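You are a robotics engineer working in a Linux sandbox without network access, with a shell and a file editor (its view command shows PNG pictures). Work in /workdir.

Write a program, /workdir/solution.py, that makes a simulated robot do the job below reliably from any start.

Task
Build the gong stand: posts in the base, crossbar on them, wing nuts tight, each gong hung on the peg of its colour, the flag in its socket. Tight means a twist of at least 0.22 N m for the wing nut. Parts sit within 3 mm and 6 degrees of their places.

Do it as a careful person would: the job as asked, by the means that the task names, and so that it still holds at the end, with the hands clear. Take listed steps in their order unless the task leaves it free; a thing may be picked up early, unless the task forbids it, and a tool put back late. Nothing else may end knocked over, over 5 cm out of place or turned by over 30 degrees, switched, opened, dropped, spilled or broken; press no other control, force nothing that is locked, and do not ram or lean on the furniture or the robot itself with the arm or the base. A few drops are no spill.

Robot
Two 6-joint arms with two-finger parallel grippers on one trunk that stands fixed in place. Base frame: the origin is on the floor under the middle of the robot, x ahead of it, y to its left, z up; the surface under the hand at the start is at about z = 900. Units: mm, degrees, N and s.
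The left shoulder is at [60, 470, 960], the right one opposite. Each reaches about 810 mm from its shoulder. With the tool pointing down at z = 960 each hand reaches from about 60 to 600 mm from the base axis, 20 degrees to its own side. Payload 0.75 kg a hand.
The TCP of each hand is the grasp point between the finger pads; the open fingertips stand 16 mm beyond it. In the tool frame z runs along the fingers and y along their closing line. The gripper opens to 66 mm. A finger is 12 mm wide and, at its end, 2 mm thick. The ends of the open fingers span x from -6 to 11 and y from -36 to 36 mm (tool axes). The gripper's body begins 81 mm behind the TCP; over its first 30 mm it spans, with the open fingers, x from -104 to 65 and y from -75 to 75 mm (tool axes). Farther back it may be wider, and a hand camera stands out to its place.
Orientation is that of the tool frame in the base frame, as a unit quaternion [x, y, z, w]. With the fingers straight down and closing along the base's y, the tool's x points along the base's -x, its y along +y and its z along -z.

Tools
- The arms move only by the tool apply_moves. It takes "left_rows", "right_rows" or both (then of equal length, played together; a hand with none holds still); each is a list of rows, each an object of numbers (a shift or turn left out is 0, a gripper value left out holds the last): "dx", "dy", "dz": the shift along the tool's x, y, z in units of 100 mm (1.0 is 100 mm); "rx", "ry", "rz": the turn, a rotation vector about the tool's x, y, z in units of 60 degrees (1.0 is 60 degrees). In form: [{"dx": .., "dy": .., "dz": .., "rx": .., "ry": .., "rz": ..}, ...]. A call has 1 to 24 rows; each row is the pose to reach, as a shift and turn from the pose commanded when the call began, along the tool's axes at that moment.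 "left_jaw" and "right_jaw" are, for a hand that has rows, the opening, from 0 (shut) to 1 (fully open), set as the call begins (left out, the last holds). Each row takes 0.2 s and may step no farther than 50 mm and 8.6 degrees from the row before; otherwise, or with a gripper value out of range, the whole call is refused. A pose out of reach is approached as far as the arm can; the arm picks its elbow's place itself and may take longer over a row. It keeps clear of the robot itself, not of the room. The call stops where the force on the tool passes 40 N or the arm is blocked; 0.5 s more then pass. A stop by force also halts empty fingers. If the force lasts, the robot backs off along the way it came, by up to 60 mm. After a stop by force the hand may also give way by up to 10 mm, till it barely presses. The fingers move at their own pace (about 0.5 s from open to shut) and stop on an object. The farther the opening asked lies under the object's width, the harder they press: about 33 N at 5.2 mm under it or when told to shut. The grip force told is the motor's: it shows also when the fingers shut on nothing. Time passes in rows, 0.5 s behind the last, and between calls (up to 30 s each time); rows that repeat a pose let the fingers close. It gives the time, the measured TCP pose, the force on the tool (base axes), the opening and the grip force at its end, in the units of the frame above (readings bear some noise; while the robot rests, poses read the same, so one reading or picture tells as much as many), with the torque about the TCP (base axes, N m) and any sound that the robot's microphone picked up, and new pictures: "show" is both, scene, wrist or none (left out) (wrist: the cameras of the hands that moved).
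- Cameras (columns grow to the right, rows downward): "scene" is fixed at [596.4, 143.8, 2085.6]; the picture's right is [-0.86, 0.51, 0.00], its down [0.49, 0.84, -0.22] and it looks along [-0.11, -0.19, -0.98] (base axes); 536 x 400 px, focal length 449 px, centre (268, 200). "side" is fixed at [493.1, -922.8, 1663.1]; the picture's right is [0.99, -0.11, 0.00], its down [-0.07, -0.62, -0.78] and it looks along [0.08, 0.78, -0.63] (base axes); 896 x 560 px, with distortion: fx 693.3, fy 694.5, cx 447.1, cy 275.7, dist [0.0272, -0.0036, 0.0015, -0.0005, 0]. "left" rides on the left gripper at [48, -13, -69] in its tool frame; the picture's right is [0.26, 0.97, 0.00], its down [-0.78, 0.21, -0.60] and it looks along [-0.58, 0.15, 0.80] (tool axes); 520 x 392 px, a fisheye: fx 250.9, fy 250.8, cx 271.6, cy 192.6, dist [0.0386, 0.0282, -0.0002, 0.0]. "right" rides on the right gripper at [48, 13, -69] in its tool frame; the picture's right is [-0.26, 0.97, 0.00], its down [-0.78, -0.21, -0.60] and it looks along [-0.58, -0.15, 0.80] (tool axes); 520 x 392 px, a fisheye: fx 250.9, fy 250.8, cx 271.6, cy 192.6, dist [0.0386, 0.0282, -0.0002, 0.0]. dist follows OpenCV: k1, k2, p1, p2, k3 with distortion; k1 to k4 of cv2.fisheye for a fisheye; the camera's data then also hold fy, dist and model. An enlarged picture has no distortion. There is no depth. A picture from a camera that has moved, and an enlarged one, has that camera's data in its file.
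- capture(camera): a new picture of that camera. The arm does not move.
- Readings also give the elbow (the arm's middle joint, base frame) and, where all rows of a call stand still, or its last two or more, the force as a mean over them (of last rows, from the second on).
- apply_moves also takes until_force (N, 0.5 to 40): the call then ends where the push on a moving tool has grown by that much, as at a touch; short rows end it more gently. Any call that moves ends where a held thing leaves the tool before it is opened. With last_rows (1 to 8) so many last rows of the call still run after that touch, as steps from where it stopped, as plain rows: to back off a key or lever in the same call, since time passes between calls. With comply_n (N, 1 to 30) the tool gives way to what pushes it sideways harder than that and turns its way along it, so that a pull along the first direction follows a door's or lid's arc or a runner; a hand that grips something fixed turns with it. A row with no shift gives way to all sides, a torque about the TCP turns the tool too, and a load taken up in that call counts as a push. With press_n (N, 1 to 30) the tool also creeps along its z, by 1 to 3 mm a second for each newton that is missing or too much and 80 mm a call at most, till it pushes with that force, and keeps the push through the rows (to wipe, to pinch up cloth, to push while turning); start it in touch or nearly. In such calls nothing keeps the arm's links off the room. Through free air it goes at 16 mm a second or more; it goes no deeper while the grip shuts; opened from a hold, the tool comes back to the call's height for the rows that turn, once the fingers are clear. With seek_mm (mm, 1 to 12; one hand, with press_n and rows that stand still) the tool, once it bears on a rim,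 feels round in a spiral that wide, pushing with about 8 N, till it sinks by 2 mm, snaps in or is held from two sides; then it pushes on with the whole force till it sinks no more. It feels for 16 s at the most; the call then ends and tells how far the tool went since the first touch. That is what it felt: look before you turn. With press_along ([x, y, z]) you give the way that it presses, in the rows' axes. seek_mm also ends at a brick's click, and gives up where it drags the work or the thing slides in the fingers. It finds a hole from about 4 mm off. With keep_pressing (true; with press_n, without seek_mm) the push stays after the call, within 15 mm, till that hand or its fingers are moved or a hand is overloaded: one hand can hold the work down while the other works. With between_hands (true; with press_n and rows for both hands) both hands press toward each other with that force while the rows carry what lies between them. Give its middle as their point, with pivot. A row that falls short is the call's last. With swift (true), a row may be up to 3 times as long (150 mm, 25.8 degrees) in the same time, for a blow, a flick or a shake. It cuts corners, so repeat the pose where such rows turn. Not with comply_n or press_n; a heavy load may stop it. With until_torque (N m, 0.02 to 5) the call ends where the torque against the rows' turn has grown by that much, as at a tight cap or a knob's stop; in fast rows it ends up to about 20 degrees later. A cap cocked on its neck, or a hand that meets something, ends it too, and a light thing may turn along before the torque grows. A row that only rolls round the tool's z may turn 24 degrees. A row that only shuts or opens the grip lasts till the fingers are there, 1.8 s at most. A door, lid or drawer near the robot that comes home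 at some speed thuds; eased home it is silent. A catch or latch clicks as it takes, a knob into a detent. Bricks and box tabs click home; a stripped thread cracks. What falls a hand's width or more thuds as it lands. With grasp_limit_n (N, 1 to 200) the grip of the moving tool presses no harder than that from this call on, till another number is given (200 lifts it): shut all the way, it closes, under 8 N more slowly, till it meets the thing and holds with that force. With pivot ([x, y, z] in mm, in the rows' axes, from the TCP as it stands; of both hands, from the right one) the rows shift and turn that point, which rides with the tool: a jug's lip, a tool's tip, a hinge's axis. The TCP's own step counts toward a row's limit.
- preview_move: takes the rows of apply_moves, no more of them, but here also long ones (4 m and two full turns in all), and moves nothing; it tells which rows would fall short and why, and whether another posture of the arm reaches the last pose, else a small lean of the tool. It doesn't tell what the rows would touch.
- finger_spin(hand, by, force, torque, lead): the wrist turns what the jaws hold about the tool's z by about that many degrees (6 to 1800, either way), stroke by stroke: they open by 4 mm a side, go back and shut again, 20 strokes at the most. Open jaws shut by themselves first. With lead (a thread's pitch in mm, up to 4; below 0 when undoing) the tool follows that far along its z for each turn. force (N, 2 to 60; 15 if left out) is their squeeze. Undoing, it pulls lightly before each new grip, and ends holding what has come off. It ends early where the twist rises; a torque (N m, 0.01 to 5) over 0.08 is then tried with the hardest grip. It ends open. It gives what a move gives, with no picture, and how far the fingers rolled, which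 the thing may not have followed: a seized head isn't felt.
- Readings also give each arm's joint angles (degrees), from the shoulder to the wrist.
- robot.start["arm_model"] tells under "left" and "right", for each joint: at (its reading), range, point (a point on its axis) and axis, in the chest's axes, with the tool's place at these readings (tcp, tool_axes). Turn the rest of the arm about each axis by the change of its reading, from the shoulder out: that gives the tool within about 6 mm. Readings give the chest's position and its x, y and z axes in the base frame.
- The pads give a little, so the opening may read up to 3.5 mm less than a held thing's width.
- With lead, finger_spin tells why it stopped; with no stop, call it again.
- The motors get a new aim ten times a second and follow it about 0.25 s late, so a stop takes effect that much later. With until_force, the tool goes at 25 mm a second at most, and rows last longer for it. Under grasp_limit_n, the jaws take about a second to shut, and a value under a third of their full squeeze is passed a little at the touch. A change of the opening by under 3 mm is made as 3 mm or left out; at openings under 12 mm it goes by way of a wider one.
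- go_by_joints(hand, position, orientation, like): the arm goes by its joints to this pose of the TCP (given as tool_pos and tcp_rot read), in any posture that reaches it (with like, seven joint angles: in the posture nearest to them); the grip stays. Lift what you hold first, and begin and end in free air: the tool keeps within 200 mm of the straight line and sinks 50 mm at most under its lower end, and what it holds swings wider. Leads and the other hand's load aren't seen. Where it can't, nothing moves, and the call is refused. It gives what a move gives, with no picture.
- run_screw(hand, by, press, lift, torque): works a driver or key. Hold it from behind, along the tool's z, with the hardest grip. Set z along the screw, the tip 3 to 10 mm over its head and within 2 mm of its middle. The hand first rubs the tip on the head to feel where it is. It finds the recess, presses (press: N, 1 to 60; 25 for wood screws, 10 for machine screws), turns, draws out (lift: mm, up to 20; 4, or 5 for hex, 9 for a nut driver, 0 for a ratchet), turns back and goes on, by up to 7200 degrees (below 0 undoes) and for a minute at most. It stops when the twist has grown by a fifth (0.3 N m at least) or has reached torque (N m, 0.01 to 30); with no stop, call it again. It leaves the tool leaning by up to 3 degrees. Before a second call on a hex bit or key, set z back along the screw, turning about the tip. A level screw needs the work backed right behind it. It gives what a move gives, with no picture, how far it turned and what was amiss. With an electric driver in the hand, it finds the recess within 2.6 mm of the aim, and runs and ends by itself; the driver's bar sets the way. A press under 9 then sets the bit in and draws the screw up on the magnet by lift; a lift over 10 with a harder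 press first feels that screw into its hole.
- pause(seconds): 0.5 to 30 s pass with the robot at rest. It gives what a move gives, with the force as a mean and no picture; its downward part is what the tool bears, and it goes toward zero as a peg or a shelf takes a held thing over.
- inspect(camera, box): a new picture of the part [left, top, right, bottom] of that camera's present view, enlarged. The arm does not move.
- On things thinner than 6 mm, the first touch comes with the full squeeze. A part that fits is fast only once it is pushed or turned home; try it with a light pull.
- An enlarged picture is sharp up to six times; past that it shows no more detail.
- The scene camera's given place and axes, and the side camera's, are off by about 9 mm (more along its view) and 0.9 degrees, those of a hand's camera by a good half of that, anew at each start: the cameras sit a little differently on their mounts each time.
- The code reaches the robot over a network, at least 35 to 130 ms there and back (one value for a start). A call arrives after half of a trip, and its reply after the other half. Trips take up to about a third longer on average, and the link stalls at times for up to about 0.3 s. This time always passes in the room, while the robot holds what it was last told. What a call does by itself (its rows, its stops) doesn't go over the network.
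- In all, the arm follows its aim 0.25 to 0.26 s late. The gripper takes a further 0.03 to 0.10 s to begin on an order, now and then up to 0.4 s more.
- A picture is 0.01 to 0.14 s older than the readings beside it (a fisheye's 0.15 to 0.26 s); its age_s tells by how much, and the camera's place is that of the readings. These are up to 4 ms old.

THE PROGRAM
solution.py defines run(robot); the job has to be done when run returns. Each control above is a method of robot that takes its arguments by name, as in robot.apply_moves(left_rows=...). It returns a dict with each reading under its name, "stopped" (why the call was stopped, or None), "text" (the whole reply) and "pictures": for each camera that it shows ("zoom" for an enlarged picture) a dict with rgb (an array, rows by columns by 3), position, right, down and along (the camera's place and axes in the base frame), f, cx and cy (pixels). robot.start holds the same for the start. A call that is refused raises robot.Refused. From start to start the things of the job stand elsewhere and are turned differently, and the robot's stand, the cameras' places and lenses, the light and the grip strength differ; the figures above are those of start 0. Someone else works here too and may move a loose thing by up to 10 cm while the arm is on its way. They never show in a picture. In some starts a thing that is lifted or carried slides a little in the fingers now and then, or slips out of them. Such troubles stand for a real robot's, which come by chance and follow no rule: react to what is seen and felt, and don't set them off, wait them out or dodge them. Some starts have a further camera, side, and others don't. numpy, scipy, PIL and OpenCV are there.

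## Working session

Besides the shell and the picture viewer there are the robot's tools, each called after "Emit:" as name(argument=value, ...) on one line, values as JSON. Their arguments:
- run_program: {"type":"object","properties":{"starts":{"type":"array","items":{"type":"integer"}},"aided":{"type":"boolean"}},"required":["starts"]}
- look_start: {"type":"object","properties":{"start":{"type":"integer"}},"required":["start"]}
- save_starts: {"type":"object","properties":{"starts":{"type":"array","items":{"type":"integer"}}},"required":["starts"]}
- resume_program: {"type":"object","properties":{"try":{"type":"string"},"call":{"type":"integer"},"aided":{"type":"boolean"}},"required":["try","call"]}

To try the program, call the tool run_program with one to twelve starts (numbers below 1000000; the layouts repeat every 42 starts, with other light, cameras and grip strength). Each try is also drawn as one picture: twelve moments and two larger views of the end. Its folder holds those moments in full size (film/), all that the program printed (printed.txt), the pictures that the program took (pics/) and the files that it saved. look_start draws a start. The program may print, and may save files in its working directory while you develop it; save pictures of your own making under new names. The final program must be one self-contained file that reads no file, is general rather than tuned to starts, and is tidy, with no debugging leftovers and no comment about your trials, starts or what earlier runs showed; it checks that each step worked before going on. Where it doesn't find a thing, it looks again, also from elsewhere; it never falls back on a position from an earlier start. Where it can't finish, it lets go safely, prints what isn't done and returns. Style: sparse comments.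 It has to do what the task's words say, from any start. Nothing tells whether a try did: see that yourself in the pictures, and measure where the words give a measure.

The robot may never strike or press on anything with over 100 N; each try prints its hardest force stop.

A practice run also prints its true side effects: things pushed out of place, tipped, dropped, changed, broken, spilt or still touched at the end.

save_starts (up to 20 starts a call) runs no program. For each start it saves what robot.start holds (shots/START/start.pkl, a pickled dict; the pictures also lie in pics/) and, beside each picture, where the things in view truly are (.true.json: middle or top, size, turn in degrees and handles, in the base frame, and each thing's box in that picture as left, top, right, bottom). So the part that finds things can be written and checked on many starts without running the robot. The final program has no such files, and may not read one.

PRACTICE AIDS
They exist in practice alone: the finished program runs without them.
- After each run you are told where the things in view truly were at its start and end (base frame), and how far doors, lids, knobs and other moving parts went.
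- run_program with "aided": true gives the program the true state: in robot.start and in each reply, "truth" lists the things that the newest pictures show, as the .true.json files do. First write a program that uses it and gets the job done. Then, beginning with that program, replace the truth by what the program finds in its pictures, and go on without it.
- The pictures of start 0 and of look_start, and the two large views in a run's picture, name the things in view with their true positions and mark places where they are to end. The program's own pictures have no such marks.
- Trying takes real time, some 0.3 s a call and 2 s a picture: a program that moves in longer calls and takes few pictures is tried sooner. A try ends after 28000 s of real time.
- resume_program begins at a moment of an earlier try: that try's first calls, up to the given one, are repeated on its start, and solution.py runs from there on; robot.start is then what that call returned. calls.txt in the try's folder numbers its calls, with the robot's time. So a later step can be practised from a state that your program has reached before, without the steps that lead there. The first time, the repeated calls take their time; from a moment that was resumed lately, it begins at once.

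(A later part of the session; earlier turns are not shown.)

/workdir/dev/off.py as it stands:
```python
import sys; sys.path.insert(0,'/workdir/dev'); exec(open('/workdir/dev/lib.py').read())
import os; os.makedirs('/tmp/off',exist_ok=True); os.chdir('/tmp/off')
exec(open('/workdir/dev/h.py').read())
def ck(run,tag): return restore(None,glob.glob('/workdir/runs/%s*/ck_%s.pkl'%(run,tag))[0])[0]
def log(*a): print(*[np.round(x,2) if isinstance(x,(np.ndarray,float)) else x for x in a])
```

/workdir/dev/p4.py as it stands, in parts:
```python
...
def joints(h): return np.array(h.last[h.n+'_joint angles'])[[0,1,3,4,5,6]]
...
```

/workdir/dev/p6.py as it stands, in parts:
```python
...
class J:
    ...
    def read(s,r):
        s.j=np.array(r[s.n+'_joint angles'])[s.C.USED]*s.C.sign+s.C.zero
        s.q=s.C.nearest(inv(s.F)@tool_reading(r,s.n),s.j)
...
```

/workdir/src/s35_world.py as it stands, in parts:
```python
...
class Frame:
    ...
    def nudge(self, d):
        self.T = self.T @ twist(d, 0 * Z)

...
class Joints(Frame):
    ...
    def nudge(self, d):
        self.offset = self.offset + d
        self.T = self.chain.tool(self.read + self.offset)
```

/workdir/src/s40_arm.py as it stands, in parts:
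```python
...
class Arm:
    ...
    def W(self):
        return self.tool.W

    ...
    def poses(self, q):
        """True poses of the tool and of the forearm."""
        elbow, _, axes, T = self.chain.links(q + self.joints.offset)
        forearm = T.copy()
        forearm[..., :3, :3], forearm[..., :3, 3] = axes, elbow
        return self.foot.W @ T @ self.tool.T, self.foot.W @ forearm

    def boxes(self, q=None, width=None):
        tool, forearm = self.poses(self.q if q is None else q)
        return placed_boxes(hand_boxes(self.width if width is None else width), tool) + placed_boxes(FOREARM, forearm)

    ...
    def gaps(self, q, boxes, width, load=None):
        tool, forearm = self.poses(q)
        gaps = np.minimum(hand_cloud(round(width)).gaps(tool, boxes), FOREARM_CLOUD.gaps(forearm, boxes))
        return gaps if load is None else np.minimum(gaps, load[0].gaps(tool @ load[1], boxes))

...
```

Emit:
run_program(starts=[21,23,25,26,27,13,28,7])

```text
start 21: the program ran to its end; ended at 730 s after 392 calls; force stops 0; side effects: none; picture: runs/032_start21/film.png
truly, at the start (base frame, mm): gong stand base middle [475.0, 51.0, 917.0], turned -93.0 degrees; square post middle [497.0, -181.0, 974.0], turned -104.0 degrees; square post middle [485.0, -229.0, 974.0], turned -104.0 degrees; white gong middle [400.0, 325.0, 942.0], turned -87.0 degrees; yellow gong middle [479.0, 271.0, 940.0], turned -87.0 degrees; orange gong middle [472.0, 387.0, 938.0], turned -87.0 degrees; red gong middle [396.0, 383.0, 936.0], turned -87.0 degrees; green gong middle [476.0, 329.0, 935.0], turned -87.0 degrees; blue gong middle [403.0, 267.0, 933.0], turned -87.0 degrees; crossbar middle [379.0, 40.0, 914.0], turned -92.0 degrees; wind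 flag middle [468.0, -294.0, 942.0], turned -104.0 degrees; wing nut middle [308.0, -142.0, 908.0], turned -86.0 degrees; wing nut middle [394.0, -213.0, 908.0], turned 36.0 degrees; slotted gong holder middle [438.0, 327.0, 908.0], turned -87.0 degrees; post holder middle [485.0, -229.0, 912.0], turned -104.0 degrees; wax tin lid middle [575.0, -70.0, 919.0], turned -90.0 degrees
truly, at the end (base frame, mm): gong stand base middle [475.0, 51.0, 917.0], turned -93.0 degrees; square post middle [482.0, 186.0, 977.0], turned 87.0 degrees; square post middle [469.0, -84.0, 977.0], turned -93.0 degrees; white gong middle [400.0, 325.0, 942.0], turned -87.0 degrees; yellow gong middle [479.0, 271.0, 940.0], turned -87.0 degrees; orange gong middle [472.0, 387.0, 938.0], turned -87.0 degrees; red gong middle [396.0, 383.0, 936.0], turned -87.0 degrees; green gong middle [476.0, 329.0, 935.0], turned -87.0 degrees; blue gong middle [403.0, 267.0, 933.0], turned -87.0 degrees; crossbar middle [463.0, 51.0, 1034.0], turned -93.0 degrees; wind flag middle [550.0, -21.0, 906.0], turned -64.0 degrees; wing nut middle [308.0, -142.0, 908.0], turned -86.0 degrees; wing nut middle [394.0, -213.0, 908.0], turned 36.0 degrees; slotted gong holder middle [438.0, 327.0, 908.0], turned -87.0 degrees; hex key middle [575.0, 630.0, 902.0], turned -70.0 degrees; empty rifle magazine middle [575.0, 735.0, 927.0], turned -78.0 degrees
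truly, parts that move: top store unit drawer slides from 0 (shut) to 475 (open) mm: 0 at the start, 0 to 0 on the way, 0 at the end; kitchen scale tare button slides from 0 (shut) to 2 (open) mm: -0 at the start, -0 to -0 on the way, -0 at the end
drops 21 {'crossbar': 1, 'flag': 2}
Gave up: no hand gets at the flag.
Not done: the flag in its socket.
troubles [('Slipped the crossbar slipped from the left h', 1), ('Lost the crossbar is not where it was though', 1), ('Slipped the flag slipped from the right hand', 1), ('Trouble no hand gets at the flag rake<rake<m', 7)] sim 730.1
calls 392 real 831

start 23: the program ran to its end; ended at 621 s after 307 calls; force stops 1, the hardest at 51 N; side effects: none; picture: runs/032_start23/film.png
truly, at the start (base frame, mm): gong stand base middle [503.0, 23.0, 917.0], turned -97.0 degrees; square post middle [499.0, -176.0, 974.0], turned -85.0 degrees; square post middle [503.0, -226.0, 974.0], turned -85.0 degrees; white gong middle [464.0, 283.0, 942.0], turned -90.0 degrees; yellow gong middle [540.0, 225.0, 940.0], turned -90.0 degrees; orange gong middle [540.0, 341.0, 938.0], turned -90.0 degrees; red gong middle [464.0, 341.0, 936.0], turned -90.0 degrees; green gong middle [540.0, 283.0, 935.0], turned -90.0 degrees; blue gong middle [464.0, 225.0, 933.0], turned -90.0 degrees; crossbar middle [378.0, 7.0, 914.0], turned -86.0 degrees; wind flag middle [509.0, -293.0, 942.0], turned -85.0 degrees; wing nut middle [432.0, -228.0, 908.0], turned 127.0 degrees; wing nut middle [398.0, -328.0, 908.0], turned 162.0 degrees; post holder middle [503.0, -226.0, 912.0], turned -85.0 degrees; empty rifle magazine middle [625.0, 685.0, 927.0], turned -78.0 degrees; wax tin lid middle [625.0, -120.0, 919.0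], turned -90.0 degrees
truly, at the end (base frame, mm): gong stand base middle [503.0, 23.0, 917.0], turned -97.0 degrees; square post middle [520.0, 157.0, 977.0], turned -7.0 degrees; square post middle [486.0, -110.0, 977.0], turned -97.0 degrees; white gong middle [464.0, 283.0, 942.0], turned -90.0 degrees; yellow gong middle [540.0, 225.0, 940.0], turned -90.0 degrees; orange gong middle [540.0, 341.0, 938.0], turned -90.0 degrees; red gong middle [464.0, 341.0, 936.0], turned -90.0 degrees; green gong middle [540.0, 283.0, 935.0], turned -90.0 degrees; blue gong middle [464.0, 225.0, 933.0], turned -90.0 degrees; crossbar middle [490.0, 25.0, 1034.0], turned -97.0 degrees; wind flag middle [617.0, -33.0, 904.0], turned 80.0 degrees; wing nut middle [432.0, -228.0, 908.0], turned 127.0 degrees; wing nut middle [398.0, -328.0, 908.0], turned 162.0 degrees; hex key middle [625.0, 580.0, 902.0], turned -70.0 degrees; empty rifle magazine middle [625.0, 685.0, 927.0], turned -78.0 degrees; slotted gong holder middle [502.0, 283.0, 908.0], turned -90.0 degrees
truly, parts that move: top store unit drawer slides from 0 (shut) to 475 (open) mm: 0 at the start, 0 to 0 on the way, 0 at the end
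drops 23 {'crossbar': 2, 'flag': 1}
Gave up: no hand gets at the flag.
Not done: the flag in its socket.
troubles [('NoWay the left arm was held up: stopped in r', 1), ('Slipped the flag slipped from the right hand', 1), ('Trouble no hand gets at the flag rake<rake<m', 7)] sim 620.5
calls 307 real 754

start 25: the program ran to its end; ended at 639 s after 343 calls; force stops 0; side effects: none; picture: runs/032_start25/film.png
truly, at the start (base frame, mm): gong stand base middle [498.0, -81.0, 917.0], turned -95.0 degrees; square post middle [506.0, -360.0, 974.0], turned -121.0 degrees; square post middle [481.0, -402.0, 974.0], turned -121.0 degrees; white gong middle [410.0, 219.0, 942.0], turned -110.0 degrees; yellow gong middle [462.0, 139.0, 940.0], turned -110.0 degrees; orange gong middle [502.0, 248.0, 938.0], turned -110.0 degrees; red gong middle [430.0, 274.0, 936.0], turned -110.0 degrees; green gong middle [482.0, 193.0, 935.0], turned -110.0 degrees; blue gong middle [390.0, 165.0, 933.0], turned -110.0 degrees; crossbar middle [399.0, -152.0, 914.0], turned -91.0 degrees; wind flag middle [447.0, -460.0, 942.0], turned -121.0 degrees; wing nut middle [543.0, -270.0, 908.0], turned -102.0 degrees; wing nut middle [581.0, -451.0, 908.0], turned -41.0 degrees; slotted gong holder middle [446.0, 206.0, 908.0], turned -110.0 degrees; post holder middle [481.0, -403.0, 912.0], turned -121.0 degrees; wax tin lid middle [625.0, -220.0, 919.0], turned -90.0 degrees
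truly, at the end (base frame, mm): gong stand base middle [498.0, -81.0, 917.0], turned -95.0 degrees; square post middle [509.0, 54.0, 977.0], turned -5.0 degrees; square post middle [486.0, -215.0, 977.0], turned -95.0 degrees; white gong middle [410.0, 219.0, 942.0], turned -110.0 degrees; yellow gong middle [462.0, 139.0, 940.0], turned -110.0 degrees; orange gong middle [502.0, 248.0, 938.0], turned -110.0 degrees; red gong middle [430.0, 274.0, 936.0], turned -110.0 degrees; green gong middle [482.0, 193.0, 935.0], turned -110.0 degrees; blue gong middle [390.0, 165.0, 933.0], turned -110.0 degrees; crossbar middle [485.0, -80.0, 1034.0], turned -95.0 degrees; wind flag middle [446.0, -459.0, 942.0], turned -121.0 degrees; wing nut middle [509.0, 54.0, 1051.0], turned 99.0 degrees; wing nut middle [486.0, -215.0, 1051.0], turned 175.0 degrees; post holder middle [480.0, -402.0, 912.0], turned -121.0 degrees; slotted gong holder middle [446.0, 206.0, 908.0], turned -110.0 degrees
truly, parts that move: kitchen scale tare button slides from 0 (shut) to 2 (open) mm: -0 at the start, -0 to -0 on the way, -0 at the end; top store unit drawer slides from 0 (shut) to 475 (open) mm: 0 at the start, 0 to 0 on the way, 0 at the end
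drops 25 {'nut': 2}
The gong stand is built.
troubles [] sim 638.5
calls 343 real 731

start 26: the program ran to its end; ended at 1080 s after 455 calls; force stops 0; side effects: gong bar on the floor; picture: runs/032_start26/film.png
truly, at the start (base frame, mm): gong stand base middle [444.0, -59.0, 917.0], turned -84.0 degrees; square post middle [476.0, -295.0, 974.0], turned -73.0 degrees; square post middle [490.0, -343.0, 974.0], turned -73.0 degrees; white gong middle [403.0, 274.0, 942.0], turned -82.0 degrees; yellow gong middle [486.0, 227.0, 940.0], turned -82.0 degrees; orange gong middle [470.0, 342.0, 938.0], turned -82.0 degrees; red gong middle [395.0, 331.0, 936.0], turned -82.0 degrees; green gong middle [478.0, 284.0, 935.0], turned -82.0 degrees; blue gong middle [411.0, 216.0, 933.0], turned -82.0 degrees; crossbar middle [324.0, -65.0, 914.0], turned -91.0 degrees; wind flag middle [510.0, -407.0, 942.0], turned -73.0 degrees; wing nut middle [373.0, -257.0, 908.0], turned 166.0 degrees; wing nut middle [379.0, -363.0, 908.0], turned 109.0 degrees; slotted gong holder middle [440.0, 279.0, 908.0], turned -82.0 degrees; rifle scope middle [625.0, 92.0, 929.0], turned -88.0 degrees; post holder middle [490.0, -343.0, 912.0], turned -73.0 degrees
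truly, at the end (base frame, mm): gong stand base middle [444.0, -59.0, 917.0], turned -84.0 degrees; square post middle [430.0, 76.0, 977.0], turned 96.0 degrees; square post middle [458.0, -193.0, 977.0], turned 96.0 degrees; white gong middle [403.0, 274.0, 942.0], turned -82.0 degrees; yellow gong middle [486.0, 227.0, 940.0], turned -82.0 degrees; orange gong middle [470.0, 342.0, 938.0], turned -82.0 degrees; red gong middle [395.0, 331.0, 936.0], turned -82.0 degrees; green gong middle [478.0, 284.0, 935.0], turned -82.0 degrees; blue gong middle [411.0, 216.0, 933.0], turned -82.0 degrees; crossbar middle [128.0, -357.0, 14.0], turned -113.0 degrees; wind flag middle [510.0, -399.0, 942.0], turned -76.0 degrees; wing nut middle [373.0, -257.0, 908.0], turned 166.0 degrees; wing nut middle [379.0, -363.0, 908.0], turned 109.0 degrees; empty rifle magazine middle [575.0, 635.0, 927.0], turned -78.0 degrees; hex key middle [575.0, 530.0, 902.0], turned -70.0 degrees; post holder middle [495.0, -336.0, 912.0], turned -76.0 degrees
truly, parts that move: kitchen scale tare button slides from 0 (shut) to 2 (open) mm: -0 at the start, -0 to -0 on the way, -0 at the end; top store unit drawer slides from 0 (shut) to 475 (open) mm: 0 at the start, 0 to 0 on the way, 0 at the end
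drops 26 {'post': 2, 'crossbar': 1}
Gave up: the crossbar is nowhere to be seen.
Not done: the crossbar on the posts, a wing nut on its stud, a wing nut on its stud.
troubles [('Slipped the post slipped from the right hand', 1), ('Slipped the crossbar slipped from the right ', 1), ('Trouble the crossbar is nowhere to be seen l', 7)] sim 1079.5
calls 455 real 1270

start 27: the program ran to its end; ended at 800 s after 434 calls; force stops 0; side effects: none; picture: runs/032_start27/film.png
truly, at the start (base frame, mm): gong stand base middle [521.0, -43.0, 917.0], turned -88.0 degrees; square post middle [487.0, -294.0, 974.0], turned -83.0 degrees; square post middle [493.0, -344.0, 974.0], turned -83.0 degrees; white gong middle [420.0, 282.0, 942.0], turned -102.0 degrees; yellow gong middle [483.0, 210.0, 940.0], turned -102.0 degrees; orange gong middle [506.0, 323.0, 938.0], turned -102.0 degrees; red gong middle [432.0, 339.0, 936.0], turned -102.0 degrees; green gong middle [495.0, 267.0, 935.0], turned -102.0 degrees; blue gong middle [409.0, 225.0, 933.0], turned -102.0 degrees; crossbar middle [398.0, -94.0, 914.0], turned -87.0 degrees; wind flag middle [501.0, -410.0, 942.0], turned -83.0 degrees; wing nut middle [398.0, -280.0, 908.0], turned -43.0 degrees; wing nut middle [371.0, -426.0, 908.0], turned 177.0 degrees; empty rifle magazine middle [625.0, 635.0, 927.0], turned -78.0 degrees; post holder middle [493.0, -344.0, 912.0], turned -83.0 degrees; hex key middle [625.0, 530.0, 902.0], turned -70.0 degrees
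truly, at the end (base frame, mm): gong stand base middle [521.0, -43.0, 917.0], turned -88.0 degrees; square post middle [516.0, 92.0, 977.0], turned 2.0 degrees; square post middle [524.0, -178.0, 977.0], turned -88.0 degrees; white gong middle [420.0, 282.0, 942.0], turned -102.0 degrees; yellow gong middle [483.0, 210.0, 940.0], turned -102.0 degrees; orange gong middle [506.0, 323.0, 938.0], turned -102.0 degrees; red gong middle [432.0, 339.0, 936.0], turned -102.0 degrees; green gong middle [495.0, 267.0, 935.0], turned -102.0 degrees; blue gong middle [409.0, 225.0, 933.0], turned -102.0 degrees; crossbar middle [507.0, -43.0, 1034.0], turned -88.0 degrees; wind flag middle [521.0, -58.0, 1071.0], turned -88.0 degrees; wing nut middle [516.0, 92.0, 1051.0], turned 108.0 degrees; wing nut middle [524.0, -178.0, 1051.0], turned 167.0 degrees; post holder middle [493.0, -344.0, 912.0], turned -83.0 degrees; slotted gong holder middle [457.0, 274.0, 908.0], turned -102.0 degrees; empty rifle magazine middle [625.0, 635.0, 927.0], turned -78.0 degrees
drops 27 {'nut': 1, 'flag': 1}
The gong stand is built.
troubles [('Lost the wing nut is not where it was though', 1), ('Slipped the flag slipped from the right hand', 1)] sim 800.4
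calls 434 real 933

start 13: the program ran to its end; ended at 1779 s after 908 calls; force stops 0; side effects: gong green on the floor; picture: runs/032_start13/film.png
truly, at the start (base frame, mm): gong stand base middle [454.0, -89.0, 917.0], turned -90.0 degrees; square post middle [388.0, -352.0, 974.0], turned -87.0 degrees; square post middle [391.0, -401.0, 974.0], turned -87.0 degrees; white gong middle [381.0, 174.0, 942.0], turned -84.0 degrees; yellow gong middle [463.0, 125.0, 940.0], turned -84.0 degrees; orange gong middle [450.0, 240.0, 938.0], turned -84.0 degrees; red gong middle [375.0, 232.0, 936.0], turned -84.0 degrees; green gong middle [456.0, 182.0, 935.0], turned -84.0 degrees; blue gong middle [387.0, 117.0, 933.0], turned -84.0 degrees; crossbar middle [348.0, -86.0, 914.0], turned -96.0 degrees; wind flag middle [395.0, -468.0, 942.0], turned -87.0 degrees; wing nut middle [301.0, -288.0, 908.0], turned -111.0 degrees; wing nut middle [464.0, -303.0, 908.0], turned -116.0 degrees; slotted gong holder middle [419.0, 178.0, 908.0], turned -84.0 degrees; post holder middle [391.0, -401.0, 912.0], turned -87.0 degrees; wax tin lid middle [575.0, -220.0, 919.0], turned -90.0 degrees
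truly, at the end (base frame, mm): gong stand base middle [454.0, -89.0, 917.0], turned -90.0 degrees; square post middle [451.0, 46.0, 977.0], turned 90.0 degrees; square post middle [454.0, -224.0, 977.0], turned -90.0 degrees; white gong middle [427.0, 13.0, 1001.0], turned -89.0 degrees; yellow gong middle [427.0, -34.0, 1003.0], turned 90.0 degrees; orange gong middle [427.0, -77.0, 1005.0], turned -90.0 degrees; red gong middle [429.0, -117.0, 1007.0], turned -90.0 degrees; green gong middle [258.0, -292.0, 2.0], turned -159.0 degrees; blue gong middle [429.0, -192.0, 1010.0], turned -90.0 degrees; crossbar middle [438.0, -89.0, 1033.0], turned -89.0 degrees; wind flag middle [411.0, -386.0, 942.0], turned -91.0 degrees; wing nut middle [301.0, -288.0, 908.0], turned -111.0 degrees; wing nut middle [464.0, -303.0, 908.0], turned -116.0 degrees; post holder middle [412.0, -320.0, 912.0], turned -91.0 degrees; empty rifle magazine middle [575.0, 585.0, 927.0], turned -78.0 degrees; hex key middle [575.0, 480.0, 902.0], turned -70.0 degrees
truly, parts that move: kitchen scale tare button slides from 0 (shut) to 2 (open) mm: -0 at the start, -0 to -0 on the way, -0 at the end; top store unit drawer slides from 0 (shut) to 475 (open) mm: 0 at the start, 0 to 0 on the way, 0 at the end
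drops 13 {'gong': 1, 'post': 1}
Gave up: the green gong is nowhere to be seen.
Not done: the green gong on its peg, the flag in its socket.
troubles [('Lost the post is not where it was thought to', 2), ('Slipped the red gong slipped from the right ', 1), ('Slipped the white gong slipped from the left', 1), ('Slipped the green gong slipped from the left', 1), ('Trouble the green gong is nowhere to be seen', 7), ('Slipped the yellow gong slipped from the lef', 1)] sim 1779.0
calls 908 real 1862

start 28: the program ran to its end; ended at 1592 s after 880 calls; force stops 0; side effects: none; picture: runs/032_start28/film.png
truly, at the start (base frame, mm): gong stand base middle [393.0, -39.0, 917.0], turned -86.0 degrees; square post middle [423.0, -242.0, 974.0], turned -85.0 degrees; square post middle [427.0, -292.0, 974.0], turned -85.0 degrees; white gong middle [326.0, 281.0, 942.0], turned -124.0 degrees; yellow gong middle [357.0, 191.0, 940.0], turned -124.0 degrees; orange gong middle [422.0, 287.0, 938.0], turned -124.0 degrees; red gong middle [359.0, 329.0, 936.0], turned -124.0 degrees; green gong middle [389.0, 239.0, 935.0], turned -124.0 degrees; blue gong middle [294.0, 233.0, 933.0], turned -124.0 degrees; crossbar middle [278.0, -64.0, 914.0], turned -89.0 degrees; wind flag middle [433.0, -358.0, 942.0], turned -85.0 degrees; wing nut middle [276.0, -253.0, 908.0], turned -121.0 degrees; wing nut middle [482.0, -406.0, 908.0], turned -1.0 degrees; slotted gong holder middle [358.0, 260.0, 908.0], turned -124.0 degrees; post holder middle [427.0, -292.0, 912.0], turned -85.0 degrees; wax tin lid middle [525.0, -170.0, 919.0], turned -90.0 degrees
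truly, at the end (base frame, mm): gong stand base middle [393.0, -39.0, 917.0], turned -86.0 degrees; square post middle [384.0, 95.0, 977.0], turned 1.0 degrees; square post middle [401.0, -174.0, 977.0], turned -89.0 degrees; white gong middle [362.0, 62.0, 1003.0], turned -87.0 degrees; yellow gong middle [364.0, 14.0, 1005.0], turned -87.0 degrees; orange gong middle [368.0, -28.0, 1007.0], turned -87.0 degrees; red gong middle [370.0, -68.0, 1009.0], turned -86.0 degrees; green gong middle [372.0, -106.0, 1011.0], turned -86.0 degrees; blue gong middle [375.0, -143.0, 1012.0], turned -87.0 degrees; crossbar middle [380.0, -40.0, 1034.0], turned -87.0 degrees; wind flag middle [394.0, -56.0, 1070.0], turned -87.0 degrees; wing nut middle [384.0, 95.0, 1045.0], turned 74.0 degrees; wing nut middle [401.0, -174.0, 1045.0], turned 155.0 degrees; empty rifle magazine middle [525.0, 635.0, 927.0], turned -78.0 degrees; hex key middle [525.0, 530.0, 902.0], turned -70.0 degrees; slotted gong holder middle [358.0, 260.0, 908.0], turned -124.0 degrees
truly, parts that move: top store unit drawer slides from 0 (shut) to 475 (open) mm: 0 at the start, 0 to 0 on the way, 0 at the end
The gong stand is built.
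troubles [] sim 1591.5
calls 880 real 1896

start 7: the program ran to its end; ended at 1824 s after 1017 calls; force stops 0; side effects: none; picture: runs/032_start7/film.png
truly, at the start (base frame, mm): gong stand base middle [541.0, 8.0, 917.0], turned -93.0 degrees; square post middle [530.0, -251.0, 974.0], turned -65.0 degrees; square post middle [552.0, -296.0, 974.0], turned -65.0 degrees; white gong middle [495.0, 313.0, 942.0], turned -95.0 degrees; yellow gong middle [566.0, 248.0, 940.0], turned -95.0 degrees; orange gong middle [576.0, 363.0, 938.0], turned -95.0 degrees; red gong middle [501.0, 370.0, 936.0], turned -95.0 degrees; green gong middle [571.0, 306.0, 935.0], turned -95.0 degrees; blue gong middle [490.0, 255.0, 933.0], turned -95.0 degrees; crossbar middle [452.0, 10.0, 914.0], turned -90.0 degrees; wind flag middle [580.0, -356.0, 942.0], turned -65.0 degrees; wing nut middle [416.0, -196.0, 908.0], turned -168.0 degrees; wing nut middle [392.0, -102.0, 908.0], turned 74.0 degrees; slotted gong holder middle [533.0, 309.0, 908.0], turned -95.0 degrees; post holder middle [552.0, -296.0, 912.0], turned -65.0 degrees; steel parts tray middle [700.0, 430.0, 909.0], turned -94.0 degrees
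truly, at the end (base frame, mm): gong stand base middle [510.0, 7.0, 917.0], turned -92.0 degrees; square post middle [513.0, 142.0, 977.0], turned 176.0 degrees; square post middle [505.0, -128.0, 977.0], turned -4.0 degrees; white gong middle [486.0, 110.0, 1003.0], turned -91.0 degrees; yellow gong middle [485.0, 63.0, 1005.0], turned -91.0 degrees; orange gong middle [485.0, 20.0, 1007.0], turned -91.0 degrees; red gong middle [484.0, -20.0, 1009.0], turned -91.0 degrees; green gong middle [482.0, -58.0, 1011.0], turned -91.0 degrees; blue gong middle [482.0, -95.0, 1012.0], turned -92.0 degrees; crossbar middle [496.0, 8.0, 1034.0], turned -91.0 degrees; wind flag middle [508.0, -8.0, 1071.0], turned -91.0 degrees; wing nut middle [505.0, -128.0, 1045.0], turned 164.0 degrees; wing nut middle [513.0, 142.0, 1045.0], turned 92.0 degrees; slotted gong holder middle [533.0, 309.0, 908.0], turned -95.0 degrees; post holder middle [550.0, -297.0, 912.0], turned -65.0 degrees; hex key middle [675.0, 580.0, 902.0], turned -70.0 degrees
truly, parts that move: top store unit drawer slides from 0 (shut) to 475 (open) mm: 0 at the start, 0 to 0 on the way, 0 at the end
The gong stand is built.
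troubles [] sim 1823.7
calls 1017 real 2027
```

```bash
cd /workdir/runs; f(){ echo "== $1"; grep -n "TROUBLE\|STEP\|RAKE\|FORCED\|refind\|STOP\|SOUND\|shed\|locate" 032_start$1/log.txt | cut -d: -f2- | cut -c1-170 | uniq -f2 | head -$2; }; f 23 16; f 13 34; f 26 14; f 21 16
```

```text
== 23
[66 171/193] STEP 0 a post in the base
[115 261/281] STEP 1 a post in the base
[159 321/351] STEP 2 the crossbar on the posts
[172 347/373] FORCED DROP crossbar [378.   9. 917.]
[177 352/380] FORCED DROP crossbar [377.  12. 916.]
[184 364/396] STOP apply_moves stopped in row 8 (left hand): the force on the tool passed its limit at 51 N (the readings are from after the stop) (hand on the other arm)
[184 366/396] TROUBLE NoWay the left arm was held up: stopped in row 8 (left hand): the force on the tool passed its limit at 51 N (the readings are from after the stop) 
[184 366/396] STEP 2 the crossbar on the posts
[261 483/574] STEP 13 the flag in its socket
[278 516/608] FORCED DROP flag [ 551.  -83. 1088.]
[281 519/610] TROUBLE Slipped the flag slipped from the right hand review<send<_send2<_send4<play<follow<travel<go<enter<set_flag<attempt<attempt 
[281 519/610] STEP 13 the flag in its socket
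[283 522/611] shed 1.6s right None
[305 580/683] locate 60.2s  flag  None [617. -31. 906.]
[305 580/683] refind 71.5s  flag None [617. -31. 906.]
[305 580/693] RAKE flag [617. -31. 906.]
== 13
[62 158/170] STEP 0 a post in the base
[73 185/190] FORCED DROP post [ 383. -362.  987.]
[122 249/267] STEP 1 a post in the base
[126 262/277] TROUBLE Lost the post is not where it was thought to be reach_for<pick<bring<fetch<set_post<attempt<attempt 
[126 262/277] STEP 1 a post in the base
[131 276/289] refind 11.8s  post None [ 395. -397.  977.]
[135 286/299] TROUBLE Lost the post is not where it was thought to be reach_for<pick<bring<fetch<set_post<attempt<attempt 
[135 286/299] STEP 1 a post in the base
[149 295/318] locate 12.4s  post holder  None [ 398. -376.  912.]
[151 304/321] refind 22.9s  post None [ 398. -376.  974.]
[160 321/338] FORCED DROP post [ 397. -376. 1006.]
[201 375/419] STEP 2 the crossbar on the posts
[260 447/516] STEP 7 the red gong on its peg
[284 501/571] FORCED DROP red gong [ 391. -115. 1034.]
[287 505/573] TROUBLE Slipped the red gong slipped from the right hand review<send<_send2<_send4<play<follow<travel<go<enter<hang_gong<attempt<attempt 
[287 505/573] STEP 7 the red gong on its peg
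[289 508/575] shed 1.8s right None
[315 568/644] locate 50.8s  red gong  None [355. -50. 902.]
[315 568/644] refind 68.7s  red gong None [355. -50. 902.]
[352 635/719] STEP 8 the white gong on its peg
[365 670/747] FORCED DROP white gong [ 337.  138. 1037.]
[368 674/749] TROUBLE Slipped the white gong slipped from the left hand review<send<_send2<_send4<play<follow<travel<go<enter<hang_gong<attempt<attempt 
[368 674/749] STEP 8 the white gong on its peg
[370 677/751] shed 1.8s left None
[392 742/833] locate 76.9s  white gong  None [351.  74. 910.]
[392 742/833] refind 81.9s  white gong None [351.  74. 910.]
[431 803/900] STEP 9 the blue gong on its peg
[468 877/967] STEP 10 the orange gong on its peg
[505 942/1033] STEP 11 the green gong on its peg
[520 982/1067] FORCED DROP green gong [ 330. -176. 1138.]
[523 986/1070] TROUBLE Slipped the green gong slipped from the left hand review<send<_send2<_send4<play<follow<travel<go<pass_to<bring<fetch<hang_gong<attempt<attempt 
[523 986/1070] STEP 11 the green gong on its peg
[525 989/1071] shed 1.8s left None
[560 1061/1150] TROUBLE Trouble the green gong is nowhere to be seen locate<refind<attempt<attempt 
== 26
[73 176/186] STEP 0 a post in the base
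[83 205/206] FORCED DROP post [ 474. -298.  987.]
[89 213/218] FORCED DROP post [ 478. -253. 1036.]
[92 217/221] TROUBLE Slipped the post slipped from the right hand review<send<_send2<_send4<play<follow<travel<go<enter<set_post<attempt<attempt 
[92 217/221] STEP 0 a post in the base
[94 220/222] shed 1.8s right None
[115 257/259] locate 27.7s  post  None [ 480. -253.  969.]
[115 257/259] refind 36.5s  post None [ 480. -253.  969.]
[172 345/365] STEP 1 a post in the base
[220 418/454] STEP 2 the crossbar on the posts
[236 447/480] FORCED DROP crossbar [ 278. -111.  984.]
[239 450/482] TROUBLE Slipped the crossbar slipped from the right hand review<send<_send2<_send4<play<follow<travel<go<enter<lay_bar<attempt<attempt 
[239 450/482] STEP 2 the crossbar on the posts
[241 453/484] shed 1.9s right None
== 21
[68 160/172] STEP 0 a post in the base
[121 251/266] STEP 1 a post in the base
[164 311/344] STEP 2 the crossbar on the posts
[182 351/378] FORCED DROP crossbar [ 361.  -19. 1003.]
[185 354/381] TROUBLE Slipped the crossbar slipped from the left hand review<send<_send2<_send4<play<follow<travel<go<pass_to<bring<lay_bar<attempt<attempt 
[185 354/381] STEP 2 the crossbar on the posts
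[187 357/383] shed 2.0s left None
[205 381/413] locate 24.3s  crossbar  None [374. -29. 914.]
[205 381/413] refind 30.0s  crossbar None [374. -29. 914.]
[209 393/425] TROUBLE Lost the crossbar is not where it was thought to be reach_for<pick<bring<lay_bar<attempt<attempt 
[209 393/425] STEP 2 the crossbar on the posts
[228 424/458] locate 19.9s  crossbar  None [341.  47. 914.]
[228 424/458] refind 32.9s  crossbar None [341.  47. 914.]
[330 559/649] STEP 13 the flag in its socket
[349 610/692] FORCED DROP flag [ 485.  -51. 1118.]
[352 613/694] TROUBLE Slipped the flag slipped from the right hand review<send<_send2<_send4<play<follow<travel<go<enter<set_flag<attempt<attempt 
```

```bash
cd /workdir/runs; sed -n '/STEP 2/,/TROUBLE/p' 032_start23/log.txt | cut -c1-200 | sed 's/array//g' | tail -14; awk '$1>=178 && $1<=185' 032_start23/moves.txt | cut -d' ' -f1-17; ls 032_start23/f018* 032_start23/f017*; sed -n 178,186p 032_start23/calls.txt | cut -c1-150
```

```text
[260 483/572]   fit scene crossbar q 0.62 sup 99 [ 0.1 -0.1 -0.2  1.   0.3  0.2] sd [1.1 1.1 1.2 1.  1.2 1. ]
[261 483/574]   fit right post q 0.69 sup 59 [-0.4 -0.1 -0.  -0.1  0.1  0.2] sd [1.1 1.1 1.1 1.  1.1 1.2]
[261 483/574]   fit right crossbar q 0.54 sup 97 [-0.3  0.  -0.2  0.7 -0.1  0.5] sd [1.1 1.  1.1 1.  1.2 1. ]
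[261 483/574] seat release  [-0.3 -0.   0.5  0.5 -0.1  0.2] [ 1.6 -2.4 -1.2] doubt 0.4
[261 483/574] CHECKPOINT 13 call 261 rss 394
[261 483/574] STEP 13 the flag in its socket
[261 483/577] plan 3.0s flag ('right', 3.4, ([ 0.5,  0.5, -0.7]), ([-8., -8., 37.])) ('right', 66.1, ([ 0.5,  0.5, -0.7]), ([-8., -8., 37.]))
[264 494/584]   fit right flag q 0.82 sup 113 [-1.  -2.7 -2.1  2.7  0.3  1.1] sd [3.4 3.2 2.2 3.5 3.5 4.9]
[269 499/588]   fit right flag q 0.83 sup 113 [ 1.2 -0.8 -0.6  0.6  0.8  0.4] sd [1.1 1.1 1.3 1.2 1.3 1.3]
[275 506/597] closed right flag 10.5 12
[277 508/599]   fit right flag q 0.78 sup 106 [ 0.3 -0.2 -0.7  0.5  0.7  0.1] sd [2.2 1.9 2.3 3.2 3.6 2.3]
[277 508/601] plan 2.0s flag ('right', 0.0, ([ 0.5,  0.5, -0.7]), ([-7., -7., 38.])) ('right', 65.7, ([ 0.5,  0.5, -0.7]), ([-7., -7., 38.]))
[278 516/608] FORCED DROP flag [ 551.  -83. 1088.]
[281 519/610] TROUBLE Slipped the flag slipped from the right hand review<send<_send2<_send4<play<follow<travel<go<enter<set_flag<attempt<attempt 
178 -1 52.929 50.367 39.347 5.141 77.649 138.881 53.109 52.53 39.838 5.147 77.872 138.63 2.2 1.6 0.5
179 -1 52.929 50.367 39.347 5.141 77.649 138.881 53.145 52.451 39.939 5.002 77.63 138.673 1.0 2.7 0.4
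180 -1 52.929 50.367 39.347 5.141 77.649 138.881 53.139 52.427 39.964 5.003 77.63 138.667 1.4 0.9 0.0
182 1 25.177 -14.722 95.719 0.324 95.142 -0.242 24.992 -14.169 96.343 0.525 94.893 0.092 1.2 0.4 0.2
184 1 -65.632 45.025 82.396 84.386 92.444 -43.386 -65.632 46.092 82.835 84.062 92.255 -43.386 -0.7 6.5 9.2
032_start23/f0176_right_crossbar.jpg
032_start23/f0181_right_crossbar.jpg
178 353.8 s apply_moves
179 355.2 s apply_moves
180 356.2 s apply_moves
181 356.5 s capture
182 358.2 s apply_moves
183 363.8 s apply_moves
184 365.9 s apply_moves
185 374.5 s apply_moves
186 379.9 s apply_moves
```

```bash
cd /workdir/runs; grep -n "^\[1[5-8][0-9] " 032_start23/log.txt | sed -n '/STEP 2/,$p' | cut -d: -f2- | cut -c1-220 | sed 's/array//g' | head -20; cat > /tmp/t.py <<'EOF'
exec(open('/workdir/dev/off.py').read())
w=ck('032_start23','2'); L,R=w.left,w.right
qr=np.array([53.139,52.427,39.964,5.003,77.63,138.667]); ql=np.array([-65.632,46.092,82.835,84.062,92.255,-43.386])
R.joints.read=qr; R.joints.nudge(0); R.width=18
print('R',R.W[:3,3].round(),R.W[:3,2].round(2)); W,F=L.poses(ql); print('L',W[:3,3].round(),W[:3,2].round(2),'elbow',F[:3,3].round(),R.poses(qr)[1][:3,3].round())
print(L.gaps(ql,R.boxes(),30))
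EOF
cd ../dev; python3 /tmp/t.py; ls ../runs/032_start23/film | head -20
```

```text
[159 321/351] STEP 2 the crossbar on the posts
[159 321/351] plan 0.1s crossbar ('right', 0.9, ([-0.2,  0. , -1. ]), ([15.,  0., 17.])) ('left', 7.2, ([0., 1., 0.]), ([-38., -10.,   7.]))
[165 339/365]   fit right crossbar q 0.64 sup 200 [-0.4  0.2  0.   0.2 -0.   0. ] sd [2.1 2.1 2.2 3.  3.  3. ]
[167 341/368]   fit right crossbar q 0.62 sup 203 [-0.3  0.1 -0.1 -0.  -0.1  0.1] sd [1.  1.1 1.2 1.  1.  1. ]
[171 346/372] closed right crossbar 17.6 18
[172 347/373] FORCED DROP crossbar [378.   9. 917.]
[176 351/378]   fit right crossbar q 0.63 sup 204 [  0.4  -1.6 -10.9  -0.8  -0.2   0.1] sd [1.4 2.2 2.9 4.2 2.3 2.2]
[176 351/378] plan 0.1s crossbar ('right', 0.0, ([-0.2, -0. , -1. ]), ([13., -0., 28.])) ('left', 7.8, ([0., 1., 0.]), ([-29., -10.,   7.]))
[177 352/380] FORCED DROP crossbar [377.  12. 916.]
[181 356/385]   fit right crossbar q 0.63 sup 196 [ -0.1  -1.3 -10.5  -2.    1.7   0.1] sd [1.1 2.2 2.7 3.8 1.8 1.2]
[184 364/396] STOP apply_moves stopped in row 8 (left hand): the force on the tool passed its limit at 51 N (the readings are from after the stop) (hand on the other arm); the commanded pose is now the measured one
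[184 366/396] TROUBLE NoWay the left arm was held up: stopped in row 8 (left hand): the force on the tool passed its limit at 51 N (the readings are from after the stop) (hand on the other arm); the commanded pose is now
[184 366/396] STEP 2 the crossbar on the posts
[184 366/396] plan 0.1s crossbar ('right', 0.0, ([-0.2,  0. , -1. ]), ([12., -0., 38.])) ('left', 6.8, ([0., 1., 0.]), ([-29., -10.,   7.]))
R [392.   1. 938.] [ 0.    0.22 -0.98]
L [421. 161. 969.] [ 0.86  0.51 -0.06] elbow [ 150.  271. 1171.] [ 208. -280. 1145.]
[-7.88]
00_0s.png
01_20s.png
02_49s.png
03_89s.png
04_117s.png
05_159s.png
06_209s.png
07_264s.png
08_332s.png
09_417s.png
10_516s.png
11_621s.png
```

```bash
cd /workdir; wc -l src/*
```

```text
   126 src/s00_geom.py
   110 src/s10_shape.py
   102 src/s15_parts.py
   211 src/s20_view.py
    95 src/s25_space.py
    71 src/s30_chain.py
   123 src/s35_world.py
   262 src/s40_arm.py
   136 src/s45_kinds.py
   196 src/s50_scene.py
   258 src/s55_survey.py
   108 src/s57_hunt.py
   441 src/s60_handle.py
   202 src/s70_join.py
   138 src/s75_nuts.py
   270 src/s80_job.py
  2849 total
```

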